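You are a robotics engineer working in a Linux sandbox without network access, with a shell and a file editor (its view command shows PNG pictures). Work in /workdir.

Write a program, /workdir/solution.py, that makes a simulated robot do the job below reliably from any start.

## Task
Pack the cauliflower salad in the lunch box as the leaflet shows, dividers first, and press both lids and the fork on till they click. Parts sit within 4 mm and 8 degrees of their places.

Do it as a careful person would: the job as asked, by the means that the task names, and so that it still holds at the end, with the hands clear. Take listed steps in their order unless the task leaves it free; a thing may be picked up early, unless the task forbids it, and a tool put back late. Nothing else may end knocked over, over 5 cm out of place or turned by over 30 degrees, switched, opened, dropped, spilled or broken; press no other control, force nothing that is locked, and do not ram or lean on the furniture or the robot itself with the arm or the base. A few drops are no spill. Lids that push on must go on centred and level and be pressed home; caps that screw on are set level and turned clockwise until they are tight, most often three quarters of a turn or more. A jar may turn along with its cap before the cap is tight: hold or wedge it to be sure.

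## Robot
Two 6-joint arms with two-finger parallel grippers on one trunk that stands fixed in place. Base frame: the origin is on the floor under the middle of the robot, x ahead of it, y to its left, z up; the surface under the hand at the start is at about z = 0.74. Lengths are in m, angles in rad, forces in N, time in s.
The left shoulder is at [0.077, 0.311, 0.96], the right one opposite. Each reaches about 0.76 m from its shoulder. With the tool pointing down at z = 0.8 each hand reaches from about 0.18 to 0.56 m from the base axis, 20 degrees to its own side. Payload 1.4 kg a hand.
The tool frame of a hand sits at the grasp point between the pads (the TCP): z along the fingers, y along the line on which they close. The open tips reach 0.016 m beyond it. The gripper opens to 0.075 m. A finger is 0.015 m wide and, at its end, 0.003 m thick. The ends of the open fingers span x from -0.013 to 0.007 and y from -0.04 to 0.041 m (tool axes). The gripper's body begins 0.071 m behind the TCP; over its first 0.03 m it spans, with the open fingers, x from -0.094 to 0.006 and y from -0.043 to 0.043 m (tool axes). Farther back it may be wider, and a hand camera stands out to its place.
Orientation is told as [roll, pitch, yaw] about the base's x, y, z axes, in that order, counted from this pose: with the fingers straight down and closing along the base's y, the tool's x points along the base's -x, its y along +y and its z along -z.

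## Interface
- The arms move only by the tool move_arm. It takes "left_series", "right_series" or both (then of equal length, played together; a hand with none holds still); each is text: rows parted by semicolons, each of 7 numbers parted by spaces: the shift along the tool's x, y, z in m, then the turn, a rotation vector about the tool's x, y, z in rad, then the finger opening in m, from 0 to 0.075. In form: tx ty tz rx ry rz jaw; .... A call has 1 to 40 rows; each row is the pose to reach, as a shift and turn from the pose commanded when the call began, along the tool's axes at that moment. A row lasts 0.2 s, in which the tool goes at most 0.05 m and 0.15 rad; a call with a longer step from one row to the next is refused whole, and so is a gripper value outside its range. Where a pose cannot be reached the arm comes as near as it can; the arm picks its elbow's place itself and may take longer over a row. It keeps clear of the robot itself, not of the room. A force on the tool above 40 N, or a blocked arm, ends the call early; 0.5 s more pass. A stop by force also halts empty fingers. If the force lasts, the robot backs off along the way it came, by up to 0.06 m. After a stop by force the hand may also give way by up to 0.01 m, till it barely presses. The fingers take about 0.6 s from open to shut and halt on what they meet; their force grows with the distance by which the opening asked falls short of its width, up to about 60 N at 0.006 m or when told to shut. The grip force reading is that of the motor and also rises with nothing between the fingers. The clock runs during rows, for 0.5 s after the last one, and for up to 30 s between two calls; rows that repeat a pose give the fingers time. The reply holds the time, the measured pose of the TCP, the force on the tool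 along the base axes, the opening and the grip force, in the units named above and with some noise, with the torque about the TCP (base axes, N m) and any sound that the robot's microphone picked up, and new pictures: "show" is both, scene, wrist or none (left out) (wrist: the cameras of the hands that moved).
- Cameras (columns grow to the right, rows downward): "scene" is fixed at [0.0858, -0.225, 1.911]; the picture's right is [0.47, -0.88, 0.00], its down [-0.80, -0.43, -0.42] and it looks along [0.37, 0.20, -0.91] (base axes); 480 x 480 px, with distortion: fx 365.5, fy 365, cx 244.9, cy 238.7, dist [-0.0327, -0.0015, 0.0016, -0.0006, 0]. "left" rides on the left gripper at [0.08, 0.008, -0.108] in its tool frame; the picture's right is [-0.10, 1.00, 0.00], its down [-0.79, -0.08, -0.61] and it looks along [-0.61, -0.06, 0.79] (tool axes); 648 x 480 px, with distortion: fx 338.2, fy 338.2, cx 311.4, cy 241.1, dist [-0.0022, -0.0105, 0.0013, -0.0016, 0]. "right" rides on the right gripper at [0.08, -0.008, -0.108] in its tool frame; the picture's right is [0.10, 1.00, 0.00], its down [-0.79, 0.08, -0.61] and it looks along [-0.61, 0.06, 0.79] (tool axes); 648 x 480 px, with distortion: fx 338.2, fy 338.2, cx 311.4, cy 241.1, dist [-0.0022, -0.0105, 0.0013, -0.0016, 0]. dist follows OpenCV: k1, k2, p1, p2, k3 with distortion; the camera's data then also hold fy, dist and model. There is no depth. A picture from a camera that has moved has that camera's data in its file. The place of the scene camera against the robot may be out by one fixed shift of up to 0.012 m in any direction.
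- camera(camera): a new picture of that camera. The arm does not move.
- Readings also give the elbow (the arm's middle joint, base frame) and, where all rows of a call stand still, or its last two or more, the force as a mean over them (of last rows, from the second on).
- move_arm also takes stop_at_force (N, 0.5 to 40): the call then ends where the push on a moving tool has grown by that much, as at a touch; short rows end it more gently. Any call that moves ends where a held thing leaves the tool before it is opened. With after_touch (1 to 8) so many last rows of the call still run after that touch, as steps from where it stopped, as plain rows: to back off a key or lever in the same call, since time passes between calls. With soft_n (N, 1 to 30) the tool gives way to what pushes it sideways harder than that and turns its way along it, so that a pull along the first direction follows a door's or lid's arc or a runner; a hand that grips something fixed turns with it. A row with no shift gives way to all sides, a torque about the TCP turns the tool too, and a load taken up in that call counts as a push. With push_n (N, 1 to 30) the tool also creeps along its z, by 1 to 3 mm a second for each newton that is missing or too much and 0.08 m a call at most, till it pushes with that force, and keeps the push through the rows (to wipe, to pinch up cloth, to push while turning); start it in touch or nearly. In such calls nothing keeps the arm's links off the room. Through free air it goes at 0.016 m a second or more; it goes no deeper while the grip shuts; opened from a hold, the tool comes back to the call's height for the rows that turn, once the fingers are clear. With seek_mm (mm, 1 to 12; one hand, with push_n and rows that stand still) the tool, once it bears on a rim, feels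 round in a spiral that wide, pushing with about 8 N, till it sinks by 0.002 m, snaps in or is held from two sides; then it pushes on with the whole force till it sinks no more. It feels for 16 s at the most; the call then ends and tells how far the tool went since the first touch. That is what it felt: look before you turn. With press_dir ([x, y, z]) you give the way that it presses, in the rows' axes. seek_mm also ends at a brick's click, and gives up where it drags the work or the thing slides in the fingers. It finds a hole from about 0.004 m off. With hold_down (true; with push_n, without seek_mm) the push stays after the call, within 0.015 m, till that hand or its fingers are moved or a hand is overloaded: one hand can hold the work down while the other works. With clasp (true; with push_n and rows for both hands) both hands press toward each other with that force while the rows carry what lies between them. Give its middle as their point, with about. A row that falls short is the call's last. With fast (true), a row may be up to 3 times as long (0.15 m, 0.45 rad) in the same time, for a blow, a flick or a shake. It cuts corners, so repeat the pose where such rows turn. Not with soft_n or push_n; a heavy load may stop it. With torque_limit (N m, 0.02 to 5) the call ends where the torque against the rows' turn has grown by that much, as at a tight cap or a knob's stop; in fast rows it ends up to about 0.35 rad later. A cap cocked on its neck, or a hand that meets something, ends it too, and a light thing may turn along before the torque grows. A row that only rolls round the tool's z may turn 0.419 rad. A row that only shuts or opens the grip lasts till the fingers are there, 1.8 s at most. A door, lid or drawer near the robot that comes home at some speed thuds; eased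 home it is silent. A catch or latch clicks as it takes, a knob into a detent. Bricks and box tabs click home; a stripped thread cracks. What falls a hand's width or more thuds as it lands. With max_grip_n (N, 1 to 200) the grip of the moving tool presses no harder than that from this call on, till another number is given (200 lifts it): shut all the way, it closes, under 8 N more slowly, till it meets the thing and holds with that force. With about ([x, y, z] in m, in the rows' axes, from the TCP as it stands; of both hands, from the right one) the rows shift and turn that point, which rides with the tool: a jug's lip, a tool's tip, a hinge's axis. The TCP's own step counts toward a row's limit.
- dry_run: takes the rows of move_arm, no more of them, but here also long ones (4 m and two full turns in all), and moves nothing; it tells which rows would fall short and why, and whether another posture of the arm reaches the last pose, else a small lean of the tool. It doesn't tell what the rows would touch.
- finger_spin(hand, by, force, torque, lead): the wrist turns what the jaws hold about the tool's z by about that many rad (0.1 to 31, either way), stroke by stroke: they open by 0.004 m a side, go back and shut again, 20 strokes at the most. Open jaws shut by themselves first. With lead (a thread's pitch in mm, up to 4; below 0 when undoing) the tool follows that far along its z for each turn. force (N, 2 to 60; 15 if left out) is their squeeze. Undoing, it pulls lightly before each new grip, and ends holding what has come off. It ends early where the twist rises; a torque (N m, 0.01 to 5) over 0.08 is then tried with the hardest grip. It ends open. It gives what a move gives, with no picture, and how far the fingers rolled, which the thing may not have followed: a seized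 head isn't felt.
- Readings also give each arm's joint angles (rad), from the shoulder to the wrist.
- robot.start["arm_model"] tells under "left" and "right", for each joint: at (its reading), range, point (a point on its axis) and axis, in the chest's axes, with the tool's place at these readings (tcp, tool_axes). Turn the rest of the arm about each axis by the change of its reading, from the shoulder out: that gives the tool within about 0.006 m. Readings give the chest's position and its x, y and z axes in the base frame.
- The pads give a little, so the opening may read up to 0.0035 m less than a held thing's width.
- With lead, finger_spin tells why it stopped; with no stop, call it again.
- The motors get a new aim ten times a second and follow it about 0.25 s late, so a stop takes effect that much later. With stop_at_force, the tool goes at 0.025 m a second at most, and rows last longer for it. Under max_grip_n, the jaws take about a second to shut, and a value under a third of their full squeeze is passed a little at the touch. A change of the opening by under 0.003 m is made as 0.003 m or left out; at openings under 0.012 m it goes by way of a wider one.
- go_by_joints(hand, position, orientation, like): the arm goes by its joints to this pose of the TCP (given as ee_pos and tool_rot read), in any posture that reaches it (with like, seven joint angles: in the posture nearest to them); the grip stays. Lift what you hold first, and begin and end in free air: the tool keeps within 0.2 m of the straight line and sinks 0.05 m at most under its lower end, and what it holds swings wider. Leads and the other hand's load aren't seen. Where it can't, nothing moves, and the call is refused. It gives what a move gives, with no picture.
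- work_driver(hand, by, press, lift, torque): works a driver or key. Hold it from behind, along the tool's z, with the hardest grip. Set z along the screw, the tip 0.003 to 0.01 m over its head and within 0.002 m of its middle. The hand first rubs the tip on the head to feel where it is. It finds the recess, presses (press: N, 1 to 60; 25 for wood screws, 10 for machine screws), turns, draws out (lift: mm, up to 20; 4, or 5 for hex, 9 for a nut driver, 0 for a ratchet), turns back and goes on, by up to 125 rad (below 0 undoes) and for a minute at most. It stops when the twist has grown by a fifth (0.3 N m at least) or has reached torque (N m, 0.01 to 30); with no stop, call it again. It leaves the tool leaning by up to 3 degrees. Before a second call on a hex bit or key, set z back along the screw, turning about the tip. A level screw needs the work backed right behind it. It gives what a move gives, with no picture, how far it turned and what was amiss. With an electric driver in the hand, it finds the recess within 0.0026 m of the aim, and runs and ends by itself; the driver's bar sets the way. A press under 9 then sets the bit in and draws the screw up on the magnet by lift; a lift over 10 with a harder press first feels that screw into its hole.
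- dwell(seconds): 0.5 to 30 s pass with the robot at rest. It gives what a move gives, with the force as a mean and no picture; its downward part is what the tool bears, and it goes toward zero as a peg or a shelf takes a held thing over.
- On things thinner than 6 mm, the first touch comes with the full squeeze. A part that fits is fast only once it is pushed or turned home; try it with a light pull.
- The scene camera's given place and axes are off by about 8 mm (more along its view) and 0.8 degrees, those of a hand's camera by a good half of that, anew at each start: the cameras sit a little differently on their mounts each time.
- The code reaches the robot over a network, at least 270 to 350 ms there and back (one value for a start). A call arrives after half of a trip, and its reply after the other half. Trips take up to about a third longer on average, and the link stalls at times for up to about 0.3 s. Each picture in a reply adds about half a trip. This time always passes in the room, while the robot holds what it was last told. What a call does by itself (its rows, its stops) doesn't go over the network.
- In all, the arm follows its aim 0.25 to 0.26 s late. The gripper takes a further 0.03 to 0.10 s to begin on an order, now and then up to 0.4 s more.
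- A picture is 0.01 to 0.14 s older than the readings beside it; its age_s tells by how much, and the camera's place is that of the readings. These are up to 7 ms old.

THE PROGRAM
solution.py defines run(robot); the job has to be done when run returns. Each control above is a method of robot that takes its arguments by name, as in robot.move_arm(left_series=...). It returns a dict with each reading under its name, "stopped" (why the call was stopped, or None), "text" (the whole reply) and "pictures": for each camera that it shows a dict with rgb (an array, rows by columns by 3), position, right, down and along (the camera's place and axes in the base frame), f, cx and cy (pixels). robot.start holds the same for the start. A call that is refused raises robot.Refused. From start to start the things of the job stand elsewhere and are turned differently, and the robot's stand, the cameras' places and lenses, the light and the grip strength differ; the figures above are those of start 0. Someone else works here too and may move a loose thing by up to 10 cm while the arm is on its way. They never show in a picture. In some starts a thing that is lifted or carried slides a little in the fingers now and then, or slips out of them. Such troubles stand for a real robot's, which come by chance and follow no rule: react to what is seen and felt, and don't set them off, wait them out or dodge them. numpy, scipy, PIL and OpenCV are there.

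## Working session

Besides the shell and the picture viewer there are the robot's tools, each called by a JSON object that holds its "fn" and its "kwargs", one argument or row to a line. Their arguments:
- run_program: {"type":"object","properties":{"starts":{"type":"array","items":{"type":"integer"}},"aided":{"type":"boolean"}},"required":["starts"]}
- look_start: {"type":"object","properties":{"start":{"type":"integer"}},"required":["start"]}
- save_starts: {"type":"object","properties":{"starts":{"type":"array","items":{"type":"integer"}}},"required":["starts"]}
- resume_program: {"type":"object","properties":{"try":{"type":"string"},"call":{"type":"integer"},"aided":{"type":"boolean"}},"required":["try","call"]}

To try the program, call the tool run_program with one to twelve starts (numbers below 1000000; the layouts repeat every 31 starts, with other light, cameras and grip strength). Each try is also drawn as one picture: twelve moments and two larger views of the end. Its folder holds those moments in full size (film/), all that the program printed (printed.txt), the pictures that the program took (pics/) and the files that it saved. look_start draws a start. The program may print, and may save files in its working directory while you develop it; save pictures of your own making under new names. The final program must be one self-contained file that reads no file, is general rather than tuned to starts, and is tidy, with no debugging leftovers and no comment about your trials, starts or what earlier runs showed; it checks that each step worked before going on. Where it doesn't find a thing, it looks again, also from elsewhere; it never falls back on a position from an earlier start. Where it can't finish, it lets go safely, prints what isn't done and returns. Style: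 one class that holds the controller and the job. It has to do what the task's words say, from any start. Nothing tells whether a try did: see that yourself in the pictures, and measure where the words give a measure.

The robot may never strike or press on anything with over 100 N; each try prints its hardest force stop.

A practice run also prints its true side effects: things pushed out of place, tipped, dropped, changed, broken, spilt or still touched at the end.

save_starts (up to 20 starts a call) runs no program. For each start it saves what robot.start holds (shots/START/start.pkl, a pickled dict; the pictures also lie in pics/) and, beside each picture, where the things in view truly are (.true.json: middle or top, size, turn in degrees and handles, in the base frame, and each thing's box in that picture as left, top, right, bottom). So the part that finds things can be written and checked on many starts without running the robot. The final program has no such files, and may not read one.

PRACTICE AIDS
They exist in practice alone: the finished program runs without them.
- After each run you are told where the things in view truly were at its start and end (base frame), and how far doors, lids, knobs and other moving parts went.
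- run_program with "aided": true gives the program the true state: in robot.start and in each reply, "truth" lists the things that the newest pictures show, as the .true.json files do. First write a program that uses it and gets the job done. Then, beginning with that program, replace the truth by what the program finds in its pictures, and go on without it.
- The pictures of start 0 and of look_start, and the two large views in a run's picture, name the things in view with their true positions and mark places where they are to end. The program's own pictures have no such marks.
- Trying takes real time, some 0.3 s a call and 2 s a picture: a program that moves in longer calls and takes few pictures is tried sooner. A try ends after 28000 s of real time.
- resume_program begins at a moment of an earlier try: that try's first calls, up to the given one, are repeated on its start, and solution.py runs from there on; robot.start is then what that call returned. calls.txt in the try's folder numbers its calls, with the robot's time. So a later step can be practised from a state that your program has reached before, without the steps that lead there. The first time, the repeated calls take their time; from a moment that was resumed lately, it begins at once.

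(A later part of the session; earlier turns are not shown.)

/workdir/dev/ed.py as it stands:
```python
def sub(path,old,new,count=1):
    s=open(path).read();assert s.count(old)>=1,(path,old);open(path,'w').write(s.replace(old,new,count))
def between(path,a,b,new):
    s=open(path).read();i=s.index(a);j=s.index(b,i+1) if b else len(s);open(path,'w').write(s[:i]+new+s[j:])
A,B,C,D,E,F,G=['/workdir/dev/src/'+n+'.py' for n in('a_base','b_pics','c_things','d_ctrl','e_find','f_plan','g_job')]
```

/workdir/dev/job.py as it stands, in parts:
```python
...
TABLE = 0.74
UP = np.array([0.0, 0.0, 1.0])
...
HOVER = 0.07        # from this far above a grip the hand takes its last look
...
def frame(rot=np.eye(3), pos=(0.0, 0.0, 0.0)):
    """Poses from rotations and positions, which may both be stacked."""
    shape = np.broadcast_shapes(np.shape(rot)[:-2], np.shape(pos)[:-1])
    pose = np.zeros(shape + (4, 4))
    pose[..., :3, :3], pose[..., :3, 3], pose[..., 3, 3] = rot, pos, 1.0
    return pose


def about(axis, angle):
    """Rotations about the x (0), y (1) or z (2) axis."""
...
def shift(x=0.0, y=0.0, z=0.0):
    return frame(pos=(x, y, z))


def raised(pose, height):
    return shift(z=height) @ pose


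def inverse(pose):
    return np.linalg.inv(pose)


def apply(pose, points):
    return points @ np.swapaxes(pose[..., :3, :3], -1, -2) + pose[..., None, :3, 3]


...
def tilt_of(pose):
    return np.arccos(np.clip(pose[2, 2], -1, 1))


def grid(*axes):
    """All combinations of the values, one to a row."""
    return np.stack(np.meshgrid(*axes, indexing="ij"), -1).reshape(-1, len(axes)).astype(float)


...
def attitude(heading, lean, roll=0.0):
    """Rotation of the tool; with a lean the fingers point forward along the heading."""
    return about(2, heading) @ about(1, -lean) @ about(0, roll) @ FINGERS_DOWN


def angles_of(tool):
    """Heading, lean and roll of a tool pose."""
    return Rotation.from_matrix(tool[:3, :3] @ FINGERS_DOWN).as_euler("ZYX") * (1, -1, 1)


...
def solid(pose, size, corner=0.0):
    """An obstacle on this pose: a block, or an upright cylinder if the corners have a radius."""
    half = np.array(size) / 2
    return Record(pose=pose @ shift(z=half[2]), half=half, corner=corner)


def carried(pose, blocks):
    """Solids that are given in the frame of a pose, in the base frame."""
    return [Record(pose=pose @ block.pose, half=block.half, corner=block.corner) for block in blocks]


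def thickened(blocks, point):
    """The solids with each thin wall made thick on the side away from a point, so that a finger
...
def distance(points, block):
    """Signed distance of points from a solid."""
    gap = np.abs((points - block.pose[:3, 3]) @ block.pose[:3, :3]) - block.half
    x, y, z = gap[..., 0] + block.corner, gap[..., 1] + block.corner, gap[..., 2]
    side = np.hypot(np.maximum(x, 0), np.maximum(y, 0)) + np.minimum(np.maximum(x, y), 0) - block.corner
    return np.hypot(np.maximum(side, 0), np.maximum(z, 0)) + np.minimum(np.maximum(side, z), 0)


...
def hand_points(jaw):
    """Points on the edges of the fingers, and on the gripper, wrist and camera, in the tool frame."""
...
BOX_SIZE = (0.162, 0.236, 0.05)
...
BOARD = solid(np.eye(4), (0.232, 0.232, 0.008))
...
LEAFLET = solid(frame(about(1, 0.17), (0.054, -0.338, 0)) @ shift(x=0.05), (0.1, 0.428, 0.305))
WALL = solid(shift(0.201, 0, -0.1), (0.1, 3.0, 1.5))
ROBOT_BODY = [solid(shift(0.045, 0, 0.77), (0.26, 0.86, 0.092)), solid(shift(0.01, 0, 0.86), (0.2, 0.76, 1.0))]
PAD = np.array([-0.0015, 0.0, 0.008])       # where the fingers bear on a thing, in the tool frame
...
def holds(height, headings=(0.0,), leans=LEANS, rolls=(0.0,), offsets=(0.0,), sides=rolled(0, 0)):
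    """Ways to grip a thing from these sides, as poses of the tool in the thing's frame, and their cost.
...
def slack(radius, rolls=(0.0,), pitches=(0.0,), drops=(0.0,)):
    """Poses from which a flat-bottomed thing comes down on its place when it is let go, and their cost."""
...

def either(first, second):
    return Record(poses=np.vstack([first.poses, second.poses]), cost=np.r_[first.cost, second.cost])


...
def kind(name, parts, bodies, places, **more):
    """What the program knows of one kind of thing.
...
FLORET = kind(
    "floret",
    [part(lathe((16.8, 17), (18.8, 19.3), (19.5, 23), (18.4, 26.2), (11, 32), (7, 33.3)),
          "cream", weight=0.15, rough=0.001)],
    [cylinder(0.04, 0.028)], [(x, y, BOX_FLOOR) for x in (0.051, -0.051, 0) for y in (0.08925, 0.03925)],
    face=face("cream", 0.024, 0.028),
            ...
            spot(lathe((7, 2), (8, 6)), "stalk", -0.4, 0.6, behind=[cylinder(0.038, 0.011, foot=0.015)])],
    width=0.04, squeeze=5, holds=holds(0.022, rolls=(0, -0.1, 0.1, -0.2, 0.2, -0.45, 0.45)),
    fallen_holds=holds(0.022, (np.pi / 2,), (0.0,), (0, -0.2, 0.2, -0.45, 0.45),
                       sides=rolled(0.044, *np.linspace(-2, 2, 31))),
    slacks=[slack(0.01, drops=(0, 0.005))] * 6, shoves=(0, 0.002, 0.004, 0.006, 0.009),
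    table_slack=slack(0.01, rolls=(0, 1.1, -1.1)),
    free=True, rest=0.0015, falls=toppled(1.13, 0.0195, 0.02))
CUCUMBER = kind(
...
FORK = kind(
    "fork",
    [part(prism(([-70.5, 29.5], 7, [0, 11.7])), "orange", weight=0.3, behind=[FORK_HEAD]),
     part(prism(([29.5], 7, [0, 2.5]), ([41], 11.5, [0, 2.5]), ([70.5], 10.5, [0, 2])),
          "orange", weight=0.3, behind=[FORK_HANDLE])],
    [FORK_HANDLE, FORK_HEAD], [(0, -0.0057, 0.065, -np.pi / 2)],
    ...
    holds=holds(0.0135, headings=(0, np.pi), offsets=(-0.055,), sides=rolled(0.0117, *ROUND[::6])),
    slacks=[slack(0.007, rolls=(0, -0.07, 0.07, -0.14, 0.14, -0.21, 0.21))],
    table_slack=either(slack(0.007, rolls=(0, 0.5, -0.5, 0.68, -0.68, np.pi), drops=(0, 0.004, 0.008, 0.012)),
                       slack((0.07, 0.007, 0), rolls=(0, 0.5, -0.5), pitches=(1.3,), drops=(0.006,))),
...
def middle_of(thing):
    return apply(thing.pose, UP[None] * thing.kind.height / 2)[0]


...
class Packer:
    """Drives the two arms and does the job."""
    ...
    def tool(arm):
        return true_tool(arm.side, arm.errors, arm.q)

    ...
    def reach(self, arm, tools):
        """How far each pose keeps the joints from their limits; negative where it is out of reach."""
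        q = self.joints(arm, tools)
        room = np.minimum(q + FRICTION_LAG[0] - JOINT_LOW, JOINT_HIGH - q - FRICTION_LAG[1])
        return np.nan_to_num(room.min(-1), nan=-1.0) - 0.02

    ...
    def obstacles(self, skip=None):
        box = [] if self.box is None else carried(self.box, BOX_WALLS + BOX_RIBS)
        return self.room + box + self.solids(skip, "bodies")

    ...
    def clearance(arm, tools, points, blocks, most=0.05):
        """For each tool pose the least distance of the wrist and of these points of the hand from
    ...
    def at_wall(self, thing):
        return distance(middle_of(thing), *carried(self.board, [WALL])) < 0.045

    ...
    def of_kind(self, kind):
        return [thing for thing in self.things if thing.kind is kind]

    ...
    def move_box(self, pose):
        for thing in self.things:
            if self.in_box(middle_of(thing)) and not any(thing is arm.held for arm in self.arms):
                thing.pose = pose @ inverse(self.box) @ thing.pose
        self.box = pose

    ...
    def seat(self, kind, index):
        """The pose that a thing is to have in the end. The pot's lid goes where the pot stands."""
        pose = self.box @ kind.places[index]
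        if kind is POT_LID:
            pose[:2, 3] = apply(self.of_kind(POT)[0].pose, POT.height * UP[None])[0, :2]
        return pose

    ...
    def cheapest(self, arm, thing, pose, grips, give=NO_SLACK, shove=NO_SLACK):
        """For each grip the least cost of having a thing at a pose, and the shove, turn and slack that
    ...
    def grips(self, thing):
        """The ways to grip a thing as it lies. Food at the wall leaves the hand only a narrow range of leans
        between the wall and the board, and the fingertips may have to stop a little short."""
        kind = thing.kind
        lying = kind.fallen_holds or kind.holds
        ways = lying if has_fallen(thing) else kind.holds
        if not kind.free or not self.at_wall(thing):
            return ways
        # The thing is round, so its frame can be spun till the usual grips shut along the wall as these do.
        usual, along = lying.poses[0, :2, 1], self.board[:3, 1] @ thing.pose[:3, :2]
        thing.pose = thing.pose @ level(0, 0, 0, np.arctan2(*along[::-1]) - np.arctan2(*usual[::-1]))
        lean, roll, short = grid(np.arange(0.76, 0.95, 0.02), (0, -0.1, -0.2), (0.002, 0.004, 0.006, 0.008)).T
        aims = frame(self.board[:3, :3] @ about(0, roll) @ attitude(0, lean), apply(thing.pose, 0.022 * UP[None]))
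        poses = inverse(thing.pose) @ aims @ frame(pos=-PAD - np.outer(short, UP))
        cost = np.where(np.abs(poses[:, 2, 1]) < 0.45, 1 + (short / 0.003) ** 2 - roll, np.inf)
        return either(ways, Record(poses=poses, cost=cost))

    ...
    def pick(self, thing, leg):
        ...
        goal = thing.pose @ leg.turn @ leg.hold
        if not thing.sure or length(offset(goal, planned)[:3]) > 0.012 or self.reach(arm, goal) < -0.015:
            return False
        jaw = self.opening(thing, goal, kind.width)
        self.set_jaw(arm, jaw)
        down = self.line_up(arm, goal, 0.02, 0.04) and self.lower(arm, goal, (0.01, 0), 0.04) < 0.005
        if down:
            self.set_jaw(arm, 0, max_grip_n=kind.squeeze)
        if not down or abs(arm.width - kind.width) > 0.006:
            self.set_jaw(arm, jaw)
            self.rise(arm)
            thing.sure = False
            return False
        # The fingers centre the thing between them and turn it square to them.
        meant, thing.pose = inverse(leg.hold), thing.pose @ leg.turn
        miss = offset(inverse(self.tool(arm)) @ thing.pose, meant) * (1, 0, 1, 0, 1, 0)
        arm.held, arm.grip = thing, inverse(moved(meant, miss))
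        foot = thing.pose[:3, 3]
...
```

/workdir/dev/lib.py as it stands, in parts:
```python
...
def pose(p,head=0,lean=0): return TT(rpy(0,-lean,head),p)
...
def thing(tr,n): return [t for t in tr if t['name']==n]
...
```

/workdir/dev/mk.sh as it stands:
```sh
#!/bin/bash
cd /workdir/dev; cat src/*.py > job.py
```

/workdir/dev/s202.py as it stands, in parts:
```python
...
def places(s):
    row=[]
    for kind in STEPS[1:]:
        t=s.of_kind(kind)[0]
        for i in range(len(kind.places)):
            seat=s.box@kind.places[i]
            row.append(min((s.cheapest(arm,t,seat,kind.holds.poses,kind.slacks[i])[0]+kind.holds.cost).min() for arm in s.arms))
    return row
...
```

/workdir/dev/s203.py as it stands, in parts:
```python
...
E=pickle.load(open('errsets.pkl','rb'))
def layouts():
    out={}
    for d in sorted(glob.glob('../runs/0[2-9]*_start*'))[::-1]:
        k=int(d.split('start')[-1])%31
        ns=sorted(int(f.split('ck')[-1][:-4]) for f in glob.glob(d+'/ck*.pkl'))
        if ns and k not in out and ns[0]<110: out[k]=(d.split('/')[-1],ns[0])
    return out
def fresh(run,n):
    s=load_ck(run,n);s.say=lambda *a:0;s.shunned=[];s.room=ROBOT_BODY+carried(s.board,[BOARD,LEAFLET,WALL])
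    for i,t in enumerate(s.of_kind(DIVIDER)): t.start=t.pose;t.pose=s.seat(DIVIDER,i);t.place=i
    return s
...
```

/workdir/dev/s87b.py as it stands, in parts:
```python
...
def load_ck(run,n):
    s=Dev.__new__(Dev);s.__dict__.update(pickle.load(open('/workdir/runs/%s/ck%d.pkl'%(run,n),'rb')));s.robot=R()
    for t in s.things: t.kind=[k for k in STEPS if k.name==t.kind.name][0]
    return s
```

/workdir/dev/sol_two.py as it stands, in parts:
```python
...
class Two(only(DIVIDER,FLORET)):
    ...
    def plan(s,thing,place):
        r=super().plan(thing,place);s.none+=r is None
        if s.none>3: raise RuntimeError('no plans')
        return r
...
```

```bash
cd /workdir/dev; cat > s206.py <<'E'
import glob,re,collections,numpy as np
W=collections.defaultdict(list);F=[]
for f in sorted(glob.glob('../runs/0[3-6]*/dev.txt')+glob.glob('../runs/0[3-6]*/printed.txt')):
    rows=open(f).read().split('\n')
    for i,r in enumerate(rows):
        if 'PICK floret' in r:
            att=None
            for q in rows[i+1:i+7]:
                m=re.search(r'att \[(.*?)\]',q)
                if m and att is None: att=[float(x) for x in m.group(1).split(',')]
                m=re.search(r'grip sc.* w ([\d.]+) d \[(.*?)\] \[(.*?)\] (.*)',q)
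                if m and att: W[int(round(abs(att[2])/6)*6)].append((float(m.group(1)),m.group(4)[-6:]));break
                if 'PICK FAILED' in q: F.append((f[8:22],att,q[-8:]));break
for k,v in sorted(W.items()): print(k,len(v),np.percentile([a for a,_ in v],[0,10,50,90,100]),collections.Counter(b.split('/')[-1] for _,b in v).most_common(9))
print([f for f in F if f[1]])
E
python s206.py
```

```text
0 219 [34.7 36.6 37.7 39.1 39.7] [('1', 115), ('0', 57), ('2', 12), ('3', 4), ('59', 4), ('4', 2), ('5', 2), ('57', 2), ('58', 2)]
6 55 [33.9  36.04 37.4  38.66 39.1 ] [('1', 28), ('0', 12), ('2', 3), ('4', 3), ('5', 3), ('8', 1), ('3', 1), ('15', 1), ('17', 1)]
12 283 [35.1 36.1 37.4 38.7 39.7] [('1', 119), ('2', 74), ('0', 41), ('3', 14), ('4', 13), ('5', 7), ('6', 3), ('9', 3), ('7', 2)]
18 1 [38.4 38.4 38.4 38.4 38.4] [('4', 1)]
24 43 [34.3  34.72 35.7  37.76 38.4 ] [('1', 17), ('2', 12), ('5', 4), ('3', 3), ('4', 3), ('0', 3), ('11', 1)]
[('035_start64/pr', [0.0, 15.0, -11.0], 'D w 54.0'), ('035_start69/pr', [105.0, -15.0, 11.0], 'D w 54.0'), ('039_start13/pr', [45.0, -15.0, 0.0], 'D w 57.8'), ('039_start14/pr', [-120.0, 7.0, 26.0], 'D w 43.2'), ('039_start14/pr', [-111.0, 15.0, 26.0], 'ED w 0.0'), ('042_start14/pr', [105.0, 15.0, -26.0], 'D w 51.6'), ('042_start14/pr', [60.0, 15.0, -26.0], 'D w 47.5'), ('042_start14/pr', [-88.0, 30.0, 6.0], 'ED w 0.0'), ('043_start14/pr', [5.0, 29.0, -17.0], 'ED w 0.0'), ('043_start14/pr', [92.0, 27.0, 1.0], 'D w 58.6'), ('046_start131/p', [90.0, 15.0, -26.0], 'D w 47.5'), ('046_start140/p', [-15.0, 45.0, 11.0], 'D w 53.9'), ('049_start165/p', [72.0, 15.0, -26.0], 'D w 46.6'), ('055_start162/p', [60.0, 0.0, -26.0], 'D w 46.6'), ('055_start226/p', [69.0, 15.0, -26.0], 'D w 49.2'), ('056_start225/d', [60.0, 15.0, 11.0], 'D w 50.4'),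 ('056_start228/d', [-105.0, 15.0, 11.0], 'D w 52.7'), ('057_start248/d', [30.0, 22.0, 11.0], 'D w 53.1'), ('057_start251/d', [105.0, -22.0, -11.0], 'ED w 0.0'), ('057_start264/d', [-15.0, 45.0, 11.0], 'D w 52.4'), ('061_start25/de', [-19.0, 10.0, 39.0], 'D w 45.6'), ('061_start56/de', [-0.0, 45.0, 0.0], 'D w 53.6'), ('061_start56/de', [-0.0, 15.0, 11.0], 'D w 52.8'), ('061_start87/de', [70.0, 15.0, -26.0], 'D w 45.2')]
```

```bash
cd /workdir/dev; cat > s207.py <<'E'
from s203 import *
s=fresh('065_start30',73)
t=s.of_kind(FLORET)[0];far=max(s.of_kind(FLORET),key=lambda t:t.pose[0,3]);b0=s.box
def best(pose,t,roll,arm,step=15,up=0,short=0):
    h,l=grid(np.radians(range(-120,121,step)),np.arange(.13,1.2,.0325)).T
    rot=attitude(h,l,roll);tools=frame(rot,pose[:3,3]+(0.022+up)*UP-rot@(PAD+short*UP))
    room=np.minimum(s.reach(arm,tools),s.reach(arm,raised(tools,HOVER)));ok=room>0
    if not ok.any(): return '--'
    free=s.clearance(arm,tools[ok],hand_points(.044),thickened(s.obstacles(t),pose[:3,3]),.007)
    j=np.argmax(free+.002*room[ok]);return 'r%.2f free %.1f room %.2f %d %.2f'%(roll,free[j]*1e3,room[ok][j],np.degrees(h[ok][j]),l[ok][j])
for n in (23,1,0):
    s.left.errors,s.right.errors=E[n]
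    for dx in (0,.008):
        s.move_box(shift(dx)@b0)
        for i in (0,1): print(n,dx,'place',i,*[best(s.seat(FLORET,i),t,r,s.left) for r in (.2,.45,.52,.6,.68)],sep=' | ')
    for up,short in ((0,0),(.003,0),(0,.004)): print(n,'take',up,short,*[best(far.pose,far,r,s.left,15,up,short) for r in (0,.2,.33,.45,.52,.6)],sep=' | ')
E
time OMP_NUM_THREADS=1 python s207.py
```

```text
23 | 0 | place | 0 | r0.20 free -7.9 room 0.60 -29 0.94 | r0.45 free -1.2 room 0.01 -90 0.58 | r0.52 free 1.0 room 0.06 -90 0.46 | r0.60 free 2.6 room 0.03 -75 0.39 | r0.68 free 2.5 room 0.42 -90 0.42
23 | 0 | place | 1 | r0.20 free -5.1 room 0.10 -59 0.85 | r0.45 free 0.3 room 0.13 -75 0.71 | r0.52 free 1.3 room 0.00 -90 0.62 | r0.60 free 0.2 room 0.19 -90 0.58 | r0.68 free 0.7 room 0.12 -119 0.20
23 | 0.008 | place | 0 | r0.20 free -7.9 room 0.54 -29 0.94 | r0.45 free -3.2 room 0.08 -75 0.62 | r0.52 free -0.1 room 0.02 -75 0.52 | r0.60 free 1.9 room 0.19 -90 0.46 | r0.68 free 2.5 room 0.34 -90 0.42
23 | 0.008 | place | 1 | r0.20 free -8.4 room 0.32 -59 0.97 | r0.45 free -0.7 room 0.08 -75 0.75 | r0.52 free -3.4 room 0.22 -75 0.75 | r0.60 free 0.2 room 0.07 -90 0.58 | r0.68 free 0.1 room 0.29 -105 0.71
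23 | take | 0 | 0 | r0.00 free -6.1 room 0.01 14 0.94 | r0.20 free -7.2 room 0.08 0 0.94 | r0.33 free -6.5 room 0.07 -14 0.91 | r0.45 free -6.9 room 0.09 -29 0.88 | r0.52 free -1.7 room 0.05 -29 0.81 | r0.60 free 0.9 room 0.03 -45 0.75
23 | take | 0.003 | 0 | r0.00 free -5.1 room 0.13 14 0.97 | r0.20 free -4.2 room 0.07 0 0.94 | r0.33 free -3.5 room 0.06 -14 0.91 | r0.45 free -3.9 room 0.09 -29 0.88 | r0.52 free 1.3 room 0.04 -29 0.81 | r0.60 free 3.9 room 0.02 -45 0.75
23 | take | 0 | 0.004 | r0.00 free -5.8 room 0.18 14 0.97 | r0.20 free -0.7 room 0.01 0 0.91 | r0.33 free 0.8 room 0.01 -14 0.88 | r0.45 free 0.0 room 0.06 -29 0.85 | r0.52 free 4.2 room 0.01 -29 0.78 | r0.60 free 3.3 room 0.08 -45 0.75
1 | 0 | place | 0 | r0.20 free -7.9 room 0.61 -29 0.94 | r0.45 free -1.2 room 0.04 -90 0.58 | r0.52 free 1.3 room 0.01 -90 0.42 | r0.60 free 2.6 room 0.03 -75 0.39 | r0.68 free 2.5 room 0.43 -90 0.42
1 | 0 | place | 1 | r0.20 free -5.1 room 0.12 -59 0.85 | r0.45 free 0.3 room 0.14 -75 0.71 | r0.52 free 1.3 room 0.01 -90 0.62 | r0.60 free 0.2 room 0.20 -90 0.58 | r0.68 free 0.7 room 0.13 -119 0.20
1 | 0.008 | place | 0 | r0.20 free -7.9 room 0.55 -29 0.94 | r0.45 free -2.6 room 0.00 -75 0.58 | r0.52 free -0.1 room 0.03 -75 0.52 | r0.60 free 1.9 room 0.20 -90 0.46 | r0.68 free 2.5 room 0.35 -90 0.42
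1 | 0.008 | place | 1 | r0.20 free -8.4 room 0.33 -59 0.97 | r0.45 free -0.7 room 0.09 -75 0.75 | r0.52 free -3.4 room 0.23 -75 0.75 | r0.60 free 0.2 room 0.08 -90 0.58 | r0.68 free 0.1 room 0.30 -105 0.71
1 | take | 0 | 0 | r0.00 free -2.7 room 0.02 0 0.94 | r0.20 free -2.0 room 0.07 0 0.91 | r0.33 free -1.6 room 0.08 -14 0.88 | r0.45 free 1.7 room 0.03 -29 0.81 | r0.52 free 2.1 room 0.07 -29 0.78 | r0.60 free 0.9 room 0.14 -45 0.75
1 | take | 0.003 | 0 | r0.00 free 0.3 room 0.02 0 0.94 | r0.20 free 0.1 room 0.06 0 0.91 | r0.33 free 1.4 room 0.07 -14 0.88 | r0.45 free 4.7 room 0.02 -29 0.81 | r0.52 free 5.1 room 0.06 -29 0.78 | r0.60 free 3.9 room 0.14 -45 0.75
1 | take | 0 | 0.004 | r0.00 free -0.3 room 0.08 0 0.94 | r0.20 free 0.4 room 0.05 -14 0.91 | r0.33 free 5.1 room 0.01 -14 0.85 | r0.45 free 4.2 room 0.03 -14 0.81 | r0.52 free 4.6 room 0.04 -45 0.78 | r0.60 free 3.3 room 0.19 -45 0.75
0 | 0 | place | 0 | r0.20 free -5.9 room 0.03 -75 0.71 | r0.45 free 1.4 room 0.03 -75 0.42 | r0.52 free 2.0 room 0.22 -75 0.42 | r0.60 free 2.6 room 0.31 -75 0.39 | r0.68 free 2.5 room 0.59 -90 0.42
0 | 0 | place | 1 | r0.20 free -4.0 room 0.11 -59 0.75 | r0.45 free 1.0 room 0.17 -90 0.65 | r0.52 free 1.3 room 0.30 -90 0.62 | r0.60 free 0.2 room 0.42 -90 0.58 | r0.68 free 0.7 room 0.37 -119 0.20
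0 | 0.008 | place | 0 | r0.20 free -7.9 room 0.70 -29 0.94 | r0.45 free 1.0 room 0.07 -90 0.49 | r0.52 free 2.0 room 0.11 -75 0.42 | r0.60 free 2.6 room 0.22 -75 0.39 | r0.68 free 2.5 room 0.53 -90 0.42
0 | 0.008 | place | 1 | r0.20 free -5.3 room 0.27 -59 0.85 | r0.45 free 1.0 room 0.05 -90 0.65 | r0.52 free 1.3 room 0.20 -90 0.62 | r0.60 free 0.2 room 0.34 -90 0.58 | r0.68 free 0.7 room 0.28 -119 0.20
0 | take | 0 | 0 | r0.00 free 7.0 room 0.05 0 0.88 | r0.20 free 7.0 room 0.05 -14 0.85 | r0.33 free 4.9 room 0.13 -14 0.81 | r0.45 free 3.0 room 0.20 -29 0.78 | r0.52 free 2.1 room 0.30 -29 0.78 | r0.60 free 0.9 room 0.34 -45 0.75
0 | take | 0.003 | 0 | r0.00 free 7.0 room 0.04 0 0.88 | r0.20 free 7.0 room 0.04 -14 0.85 | r0.33 free 7.0 room 0.13 -14 0.81 | r0.45 free 6.0 room 0.19 -29 0.78 | r0.52 free 5.1 room 0.29 -29 0.78 | r0.60 free 3.9 room 0.34 -45 0.75
0 | take | 0 | 0.004 | r0.00 free 6.0 room 0.10 0 0.88 | r0.20 free 6.4 room 0.10 -14 0.85 | r0.33 free 7.0 room 0.08 -29 0.81 | r0.45 free 5.6 room 0.10 -45 0.78 | r0.52 free 4.6 room 0.27 -45 0.78 | r0.60 free 3.3 room 0.37 -45 0.75
real	0m2.140s
user	0m2.021s
sys	0m0.111s
```

```bash
cd /workdir/dev; cat > s208.py <<'E'
from s203 import *
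s=fresh('065_start30',73)
far=max(s.of_kind(FLORET),key=lambda t:t.pose[0,3]);b0=s.box
for name,H in (('r.33',holds(.022,rolls=(.33,-.33))),('l.845',holds(.022,leans=(.845,),rolls=(0,.2,-.2,.33,-.33,.45,-.45))),('up2',holds(.024,leans=(.81,.845,.88),rolls=(.2,-.2,.33,-.33,.45,-.45))),('up2 s2',holds(.024,leans=(.845,.88),rolls=(.33,-.33),offsets=(-.002,)))):
    out=[]
    for e in E:
        s.left.errors,s.right.errors=e
        out.append(s.cheapest(s.left,far,shift(.002)@far.pose,H.poses)[0].min())
    print(name,np.sort(out)[[0,15,24,26,28,29]].round(1))
L=layouts()
for k in (30,16,7):
    s=load_ck(*L[k]);s.shunned=[];s.room=ROBOT_BODY+carried(s.board,[BOARD,LEAFLET,WALL]);b0=s.box
    for dy in (0,.015):
      for p in (0,.01,.02,.03,.035):
        s.box=b0@shift(-p,dy);B=solid(s.box,BOX_SIZE)
        print(k,p,dy,[(t.kind.name[:5],mm(d),round(float(min((s.cheapest(a,t,t.pose,t.kind.holds.poses)[0]+t.kind.holds.cost).min() for a in s.arms)),1)) for t in s.things for d in [distance(apply(t.pose,t.kind.edges),B).min()] if d<.035])
    s.box=b0
    for lean in (.2,.3,.4,.5):
        start=s.box@frame(attitude(0,lean),(-.05,0,.04));r=[]
        for e in E: s.right.errors=e[1];r.append(min(s.reach(s.right,start),s.reach(s.right,raised(start,HOVER))))
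        print('lean',lean,min(r).round(2),mm(s.clearance(s.right,np.array([start,raised(start,HOVER)]),hand_points(.05),s.obstacles())))
E
time OMP_NUM_THREADS=1 python s208.py
```

```text
r.33 [1.1 inf inf inf inf inf]
l.845 [0.8 2.3 inf inf inf inf]
up2 [0.8 1.5 4.5 4.8 5.2 inf]
up2 s2 [1.2 1.4 4.4 4.6 4.7 4.8]
30 0 0 [('cucum', 28.6, 0.2), ('fork', 27.4, 0.0)]
30 0.01 0 [('cucum', 28.6, 0.2), ('fork', 18.3, 0.7)]
30 0.02 0 [('cucum', 28.6, 0.2), ('fork', 8.3, inf), ('flore', 28.9, 0.0)]
30 0.03 0 [('cucum', 28.6, 0.2), ('fork', -1.5, inf), ('flore', 18.9, 0.0)]
30 0.035 0 [('cucum', 28.6, 0.2), ('fork', -3.9, inf), ('flore', 13.9, 0.0)]
30 0 0.015 [('cucum', 13.6, 0.3), ('fork', 31.3, 0.0)]
30 0.01 0.015 [('cucum', 13.6, 0.3), ('fork', 22.5, 0.0)]
30 0.02 0.015 [('cucum', 13.6, 0.3), ('fork', 13.6, 0.5), ('flore', 28.9, 0.0)]
30 0.03 0.015 [('cucum', 13.6, 0.3), ('fork', 6.7, inf), ('flore', 18.9, 0.0)]
30 0.035 0.015 [('cucum', 13.6, 0.3), ('fork', 1.7, inf), ('flore', 13.9, 0.0)]
lean 0.2 -1.02 [16.3, 49.3]
lean 0.3 -1.02 [15.2, 50.0]
lean 0.4 -1.02 [13.8, 50.0]
lean 0.5 0.09 [12.4, 50.0]
16 0 0 [('cucum', 29.7, 0.0), ('cucum', 20.8, 0.5)]
16 0.01 0 [('cucum', 29.7, 0.0), ('cucum', 21.6, 0.5), ('fork', 32.2, 0.6), ('flore', 29.4, 0.0)]
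16 0.02 0 [('cucum', 29.7, 0.0), ('cucum', 24.8, 0.5), ('fork', 22.2, 0.6), ('flore', 19.5, 0.0)]
16 0.03 0 [('cucum', 29.7, 0.0), ('cucum', 29.8, 0.5), ('fork', 12.2, inf), ('flore', 9.8, 0.0)]
16 0.035 0 [('cucum', 29.7, 0.0), ('cucum', 32.7, 0.5), ('fork', 7.2, inf), ('flore', 4.9, 0.0)]
16 0 0.015 [('cucum', 14.7, 0.2), ('cucum', 5.8, 1.7)]
16 0.01 0.015 [('cucum', 14.7, 0.2), ('cucum', 7.2, 1.7), ('fork', 32.2, 0.6), ('flore', 27.3, 0.0)]
16 0.02 0.015 [('cucum', 14.7, 0.2), ('cucum', 11.8, 0.9), ('fork', 22.2, 0.6), ('flore', 17.3, 0.0)]
16 0.03 0.015 [('cucum', 14.7, 0.2), ('cucum', 18.3, 0.5), ('fork', 12.2, inf), ('flore', 7.3, 0.1)]
16 0.035 0.015 [('cucum', 14.7, 0.2), ('cucum', 22.2, 0.5), ('fork', 7.2, inf), ('flore', 2.3, 0.3)]
lean 0.2 -1.02 [16.3, 49.3]
lean 0.3 -1.02 [15.2, 50.0]
lean 0.4 0.09 [13.8, 50.0]
lean 0.5 0.39 [12.4, 50.0]
7 0 0 [('flore', 24.5, 0.0), ('fork', 25.6, 0.3)]
7 0.01 0 [('flore', 24.5, 0.0), ('fork', 15.6, 0.3)]
7 0.02 0 [('flore', 24.5, 0.0), ('fork', 5.7, 0.3)]
7 0.03 0 [('corn ', 33.2, 0.0), ('flore', 24.5, 0.0), ('fork', -0.0, 0.3)]
7 0.035 0 [('corn ', 30.3, 0.0), ('flore', 24.5, 0.0), ('fork', -1.9, 0.3)]
7 0 0.015 [('flore', 9.5, 0.0), ('cucum', 31.0, 0.1), ('fork', 25.6, 0.3)]
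7 0.01 0.015 [('flore', 9.5, 0.0), ('cucum', 31.0, 0.1), ('fork', 15.6, 0.3)]
7 0.02 0.015 [('corn ', 31.8, 0.0), ('flore', 9.5, 0.0), ('cucum', 31.0, 0.1), ('fork', 5.7, 0.3)]
7 0.03 0.015 [('corn ', 23.5, 0.0), ('flore', 9.5, 0.0), ('cucum', 31.0, 0.1), ('fork', -0.0, 0.3)]
7 0.035 0.015 [('corn ', 19.2, 0.0), ('flore', 9.5, 0.0), ('cucum', 31.0, 0.1), ('fork', -1.9, 0.3)]
lean 0.2 -1.02 [16.3, 49.3]
lean 0.3 -1.02 [15.2, 50.0]
lean 0.4 -1.02 [13.8, 50.0]
lean 0.5 -1.02 [12.4, 50.0]
real	0m6.891s
user	0m6.319s
sys	0m0.314s
```

```bash
cd /workdir/dev; cat > s209.py <<'E'
from s203 import *
s=fresh('065_start30',73)
t=min(s.of_kind(FLORET),key=lambda t:t.pose[0,3]);b0=s.box
H0=FLORET.holds;S0=FLORET.slacks[0]
opts={'base':(H0,S0),
 'fine leans':(either(H0,holds(.022,leans=(.455,.585,.715),rolls=(.45,-.45))),S0),
 'slack.14':(H0,slack(.01,(0,.14,-.14),drops=(0,.005))),
 'slack.1':(H0,slack(.01,(0,.1,-.1),drops=(0,.005))),
 'slack.07,.14':(H0,slack(.01,(0,.07,-.07,.14,-.14),drops=(0,.005))),
 'roll.56':(either(H0,holds(.023,leans=np.arange(.39,.8,.065),rolls=(.56,-.56))),S0),
 'roll.6':(either(H0,holds(.023,leans=np.arange(.39,.8,.065),rolls=(.6,-.6))),S0),
}
for name,(H,S) in opts.items():
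  for dx in (0,.008):
    s.move_box(shift(dx)@b0);out=[]
    for i in (0,1):
      for n in (23,17,0):
        s.left.errors,s.right.errors=E[n];arm=s.left;seat=s.seat(FLORET,i)
        c,v=s.cheapest(arm,t,seat,H.poses,S);tk=s.cheapest(arm,t,t.pose,H.poses)[0];j=(c+H.cost+tk).argmin();tool=seat@v[j]@H.poses[j]
        out.append('%.1f+%.1f f%.1f r%.2f t%d z%d'%(c[j],tk[j],1e3*s.clearance(arm,tool[None],hand_points(.044),s.obstacles(t))[0],s.reach(arm,raised(tool,HOVER)),dg(tilt_of(v[j])),v[j][2,3]*1e3) if np.isfinite(c[j]) else '--')
    print(name,dx,*out,sep=' | ')
E
time OMP_NUM_THREADS=1 python s209.py
```

```text
base | 0 | -- | -- | 3.8+2.2 f1.0 r0.03 t0 z0 | 7.6+2.0 f-0.1 r0.27 t0 z5 | 7.6+2.0 f-0.1 r0.31 t0 z5 | 5.6+0.7 f1.7 r0.02 t0 z0
base | 0.008 | -- | -- | 4.7+2.3 f0.6 r0.12 t0 z0 | 7.8+2.0 f-0.1 r0.17 t0 z5 | 7.6+2.0 f-0.1 r0.22 t0 z5 | 5.9+2.2 f1.0 r0.04 t0 z0
fine leans | 0 | 6.9+2.3 f-0.7 r0.12 t0 z5 | 6.3+2.3 f0.2 r0.05 t0 z5 | 3.7+2.3 f1.0 r0.14 t0 z0 | 5.8+2.1 f2.1 r0.13 t0 z5 | 5.5+2.1 f2.1 r0.18 t0 z5 | 5.6+0.7 f1.7 r0.02 t0 z0
fine leans | 0.008 | -- | 7.3+2.3 f-0.7 r0.03 t0 z5 | 4.4+2.3 f1.0 r0.01 t0 z0 | 7.8+2.0 f-0.1 r0.17 t0 z5 | 6.2+2.1 f2.1 r0.05 t0 z5 | 5.4+2.1 f2.1 r0.29 t0 z5
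slack.14 | 0 | 2.9+1.9 f4.6 r0.08 t8 z1 | 2.6+1.9 f4.6 r0.14 t8 z1 | 2.0+1.4 f4.8 r0.16 t8 z1 | 3.6+1.1 f2.8 r0.09 t8 z6 | 3.3+1.1 f2.8 r0.14 t8 z6 | 2.1+0.9 f4.9 r0.21 t8 z6
slack.14 | 0.008 | 4.6+2.3 f3.6 r0.28 t8 z6 | 3.6+2.2 f4.8 r0.06 t8 z1 | 2.6+1.4 f4.8 r0.04 t8 z1 | 6.0+2.3 f2.7 r0.01 t8 z6 | 4.0+1.1 f2.8 r0.01 t8 z6 | 2.4+0.9 f3.5 r0.14 t8 z1
slack.1 | 0 | 3.7+2.2 f3.4 r0.11 t5 z5 | 3.3+2.2 f4.2 r0.05 t5 z0 | 2.1+1.9 f3.5 r0.22 t5 z0 | 5.7+2.2 f2.5 r0.21 t5 z5 | 5.1+2.3 f3.3 r0.04 t5 z5 | 2.5+0.9 f3.6 r0.07 t5 z5
slack.1 | 0.008 | 4.6+2.3 f2.9 r0.17 t5 z5 | 4.1+2.2 f3.4 r0.03 t5 z5 | 2.5+1.9 f3.5 r0.11 t5 z0 | 6.3+2.2 f2.5 r0.09 t5 z5 | 6.0+2.2 f2.5 r0.14 t5 z5 | 3.8+1.1 f1.3 r0.11 t5 z5
slack.07,.14 | 0 | 2.9+1.9 f4.6 r0.08 t8 z1 | 2.6+1.9 f4.6 r0.14 t8 z1 | 2.0+1.4 f4.8 r0.16 t8 z1 | 3.6+1.1 f2.8 r0.09 t8 z6 | 3.3+1.1 f2.8 r0.14 t8 z6 | 2.1+0.9 f4.9 r0.21 t8 z6
slack.07,.14 | 0.008 | 4.6+2.3 f3.6 r0.28 t8 z6 | 3.6+2.2 f4.8 r0.06 t8 z1 | 2.6+1.4 f4.8 r0.04 t8 z1 | 6.0+2.3 f2.7 r0.01 t8 z6 | 4.0+1.1 f2.8 r0.01 t8 z6 | 2.4+0.9 f3.5 r0.14 t8 z1
roll.56 | 0 | 4.0+3.0 f1.6 r0.19 t0 z0 | 3.8+2.9 f1.6 r0.15 t0 z0 | 3.8+2.2 f1.0 r0.03 t0 z0 | 5.5+2.8 f1.6 r0.08 t0 z0 | 5.2+2.8 f1.6 r0.13 t0 z0 | 5.6+0.7 f1.7 r0.02 t0 z0
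roll.56 | 0.008 | 4.6+3.0 f1.6 r0.06 t0 z0 | 4.3+3.0 f1.6 r0.12 t0 z0 | 3.5+2.9 f2.2 r0.13 t0 z0 | 6.6+2.7 f1.6 r0.04 t0 z5 | 6.3+2.7 f1.6 r0.10 t0 z5 | 4.9+2.8 f1.6 r0.25 t0 z0
roll.6 | 0 | 3.7+3.5 f1.8 r0.22 t0 z0 | 3.7+3.5 f1.8 r0.26 t0 z0 | 3.8+2.2 f1.0 r0.03 t0 z0 | 5.5+3.3 f1.8 r0.18 t0 z5 | 5.4+3.3 f1.8 r0.23 t0 z5 | 5.6+0.7 f1.7 r0.02 t0 z0
roll.6 | 0.008 | 4.1+3.5 f1.8 r0.19 t0 z0 | 3.9+3.5 f1.8 r0.15 t0 z0 | 3.3+3.5 f2.6 r0.22 t0 z0 | 6.2+3.3 f1.8 r0.05 t0 z5 | 5.9+3.3 f1.8 r0.11 t0 z5 | 4.1+3.5 f3.3 r0.04 t0 z5
real	0m14.925s
user	0m13.349s
sys	0m0.673s
```

```bash
cd /workdir/dev; cp -r src src_bak23; cat > e_.py <<'E'
from ed import *
sub(C,'''def either(first, second):
    return Record(poses=np.vstack([first.poses, second.poses]), cost=np.r_[first.cost, second.cost])''','''def either(first, second, surcharge=0.0):
    return Record(poses=np.vstack([first.poses, second.poses]), cost=np.r_[first.cost, second.cost + surcharge])''')
sub(C,'''    width=0.04, squeeze=5, holds=holds(0.022, rolls=(0, -0.1, 0.1, -0.2, 0.2, -0.45, 0.45)),
''','''    width=0.04, squeeze=5,
    holds=either(holds(0.022, rolls=(0, -0.1, 0.1, -0.2, 0.2, -0.45, 0.45)),
                 holds(0.024, leans=(0.845, 0.88), rolls=(0.33, -0.33), offsets=(-0.002,)), 1.0),
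''')
sub(C,'''    slacks=[slack(0.01, drops=(0, 0.005))] * 6, shoves=(0, 0.002, 0.004, 0.006, 0.009),
    table_slack=slack(0.01, rolls=(0, 1.1, -1.1)),
''','''    slacks=[either(slack(0.01, drops=(0, 0.005)), slack(0.01, (0.14, -0.14), drops=(0, 0.004)), 1.5)] * 6,
    shoves=(0, 0.002, 0.004, 0.006, 0.009), table_slack=slack(0.01, rolls=(0, 1.1, -1.1)),
''')
E
python e_.py; ./mk.sh; cat > s210.py <<'E'
from s203 import *
s=fresh('065_start30',73);b0=s.box
for dx in (0,.006,.012):
    s.move_box(shift(dx)@b0);rows=[]
    for e in E: s.left.errors,s.right.errors=e;rows.append(places(s))
    rows=np.array(rows);print(dx,'med',np.median(rows,0).round(1),'inf',np.isinf(rows).sum(0))
E
time OMP_NUM_THREADS=1 python s210.py
```

```text
0 med [4.2 4.5 4.1 3.  0.6 0.8 6.8 5.3 5.2 1.6 4.  4.2 1.9 4.9] inf [0 0 0 0 0 0 0 0 0 0 0 0 0 0]
0.006 med [4.4 4.9 4.1 3.3 0.7 1.2 7.2 5.7 5.7 1.7 4.1 4.7 2.4 5.9] inf [0 0 0 0 0 0 0 0 0 0 0 0 0 4]
0.012 med [4.8 5.9 4.4 3.4 0.7 1.5 7.6 5.8 6.7 2.2 4.5 5.3 2.9 6.4] inf [ 0  0  0  0  0  0  0  0  0  0  0  0  0 13]
real	5m12.272s
user	4m53.648s
sys	0m11.905s
```

```bash
cd /workdir/dev; cat > e_.py <<'E'
from ed import *
sub(C,'''    slacks=[slack(0.007, rolls=(0, -0.07, 0.07, -0.14, 0.14, -0.21, 0.21))],
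''','''    slacks=[either(slack(0.007, rolls=(0, -0.07, 0.07, -0.14, 0.14, -0.21, 0.21)), slack(0.007, (-0.3, 0.3)), 3.5)],
''')
sub(F,'''        between the wall and the board, and the fingertips may have to stop a little short."""
        kind = thing.kind
        lying = kind.fallen_holds or kind.holds
''','''        between the wall and the board, and the fingertips may have to stop a little short. A floret that
        lies slantwise there is taken as it comes, as if it stood upright."""
        kind = thing.kind
        if kind is FLORET and self.at_wall(thing) and abs(self.board[:3, 1] @ thing.pose[:3, 2]) > 0.35:
            thing.pose = shift(*apply(thing.pose, 0.02 * UP[None])[0] - 0.02 * UP)
        lying = kind.fallen_holds or kind.holds
''')
sub(F,'''        if not down or abs(arm.width - kind.width) > 0.006:
''','''        if not down or abs(arm.width - kind.width) > (0.012 if kind is FLORET else 0.006):
''')
E
python e_.py; ./mk.sh; cat > s211.py <<'E'
from s203 import *
s=fresh('065_start30',73);b0=s.box;t=s.of_kind(FORK)[0]
for dx in (0,.006,.012,.02):
    s.move_box(shift(dx)@b0);rows=[]
    for e in E:
        s.left.errors,s.right.errors=e;rows.append(min((s.cheapest(arm,t,s.seat(FORK,0),FORK.holds.poses,FORK.slacks[0])[0]).min() for arm in s.arms))
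    print(dx,np.sort(rows).round(1)[::3],np.isinf(rows).sum())
s=load_ck('065_start339',249);s.say=lambda *a:0;t=max(s.of_kind(FLORET),key=lambda t:t.pose[0,3]);print(s.board[:3,3],middle_of(t))
for gap in (.017,.02,.03):
  for turn in (0,.3,.6,1,1.57,2.2,3.14,-.8,-2):
    t.pose=frame(about(2,turn)@about(1,1.13),(s.board[0,3]+.151-gap,.299,TABLE+.0195))@shift(z=-.02)
    t0=time.time();leg=Packer.plan(s,t,3)
    if leg:
        tool=t.pose@leg.turn@leg.hold
        print(gap,turn,'cost %.1f'%leg.cost,dg(angles_of(tool)),'head',mm(apply(inverse(leg.hold),.022*UP[None])[0]),'%.0fs'%(time.time()-t0))
    else: print(gap,turn,None)
E
time OMP_NUM_THREADS=1 python s211.py
```

```text
0 [1.4 1.7 4.3 4.5 4.7 4.9 5.2 5.2 5.3 5.6] 0
0.006 [1.6 4.5 4.7 5.1 5.2 5.3 5.4 5.7 5.8 6. ] 0
0.012 [4.4 5.4 5.4 5.5 5.7 5.8 6.6 8.6 8.7 8.8] 0
0.02 [ 5.2  5.5  5.8  8.5  8.7  8.9  9.1  9.9 10.1 10.4] 0
[0.449 0.357 0.74 ] [0.578 0.304 0.757]
0.017 0 cost 23.6 [0.2, 49.3, 0.0] head [-1.5, 0.0, 10.0] 13s
0.017 0.3 cost 23.2 [0.2, 49.3, -0.0] head [-1.5, 0.0, 10.0] 13s
0.017 0.6 cost 8.0 [0.2, 49.3, 0.0] head [-1.5, -0.0, 10.0] 19s
0.017 1 cost 8.0 [0.2, 49.3, 0.0] head [-1.5, -0.0, 10.0] 18s
0.017 1.57 cost 8.0 [0.2, 49.3, 0.0] head [-1.5, -0.0, 10.0] 19s
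0.017 2.2 cost 8.0 [0.2, 49.3, 0.0] head [-1.5, -0.0, 10.0] 19s
0.017 3.14 cost 7.1 [0.2, 48.1, -0.0] head [-1.5, 0.0, 10.0] 20s
0.017 -0.8 cost 8.0 [0.2, 49.3, 0.0] head [-1.5, -0.0, 10.0] 20s
0.017 -2 cost 8.0 [0.2, 49.3, 0.0] head [-1.5, -0.0, 10.0] 19s
0.02 0 cost 22.6 [0.2, 48.1, 0.0] head [-1.5, 0.0, 10.0] 12s
0.02 0.3 cost 22.6 [0.2, 48.1, -0.0] head [-1.5, -0.0, 10.0] 12s
0.02 0.6 cost 7.3 [0.2, 48.1, 0.0] head [-1.5, -0.0, 10.0] 19s
0.02 1 cost 7.3 [0.2, 48.1, 0.0] head [-1.5, -0.0, 10.0] 19s
0.02 1.57 cost 7.3 [0.2, 48.1, 0.0] head [-1.5, -0.0, 10.0] 19s
0.02 2.2 cost 7.3 [0.2, 48.1, 0.0] head [-1.5, -0.0, 10.0] 19s
0.02 3.14 cost 6.4 [0.2, 48.1, -0.0] head [-1.5, 0.0, 10.0] 21s
0.02 -0.8 cost 7.3 [0.2, 48.1, 0.0] head [-1.5, -0.0, 10.0] 18s
0.02 -2 cost 7.3 [0.2, 48.1, 0.0] head [-1.5, -0.0, 10.0] 18s
0.03 0 cost 21.2 [0.2, 44.7, 0.0] head [-1.5, 0.0, 10.0] 14s
0.03 0.3 cost 21.3 [0.2, 44.7, -0.0] head [-1.5, 0.0, 10.0] 14s
0.03 0.6 cost 6.2 [0.2, 44.7, 0.0] head [-3.0, 0.0, 9.5] 19s
0.03 1 cost 6.2 [0.2, 44.7, 0.0] head [-3.0, 0.0, 9.5] 19s
0.03 1.57 cost 6.2 [0.2, 44.7, 0.0] head [-3.0, 0.0, 9.5] 18s
0.03 2.2 cost 6.2 [0.2, 44.7, 0.0] head [-3.0, 0.0, 9.5] 18s
0.03 3.14 cost 6.0 [0.1, 41.8, -0.1] head [-1.5, -0.0, 8.0] 22s
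0.03 -0.8 cost 6.2 [0.2, 44.7, 0.0] head [-3.0, 0.0, 9.5] 19s
0.03 -2 cost 6.2 [0.2, 44.7, 0.0] head [-3.0, 0.0, 9.5] 18s
real	8m2.640s
user	7m30.924s
sys	0m20.068s
```

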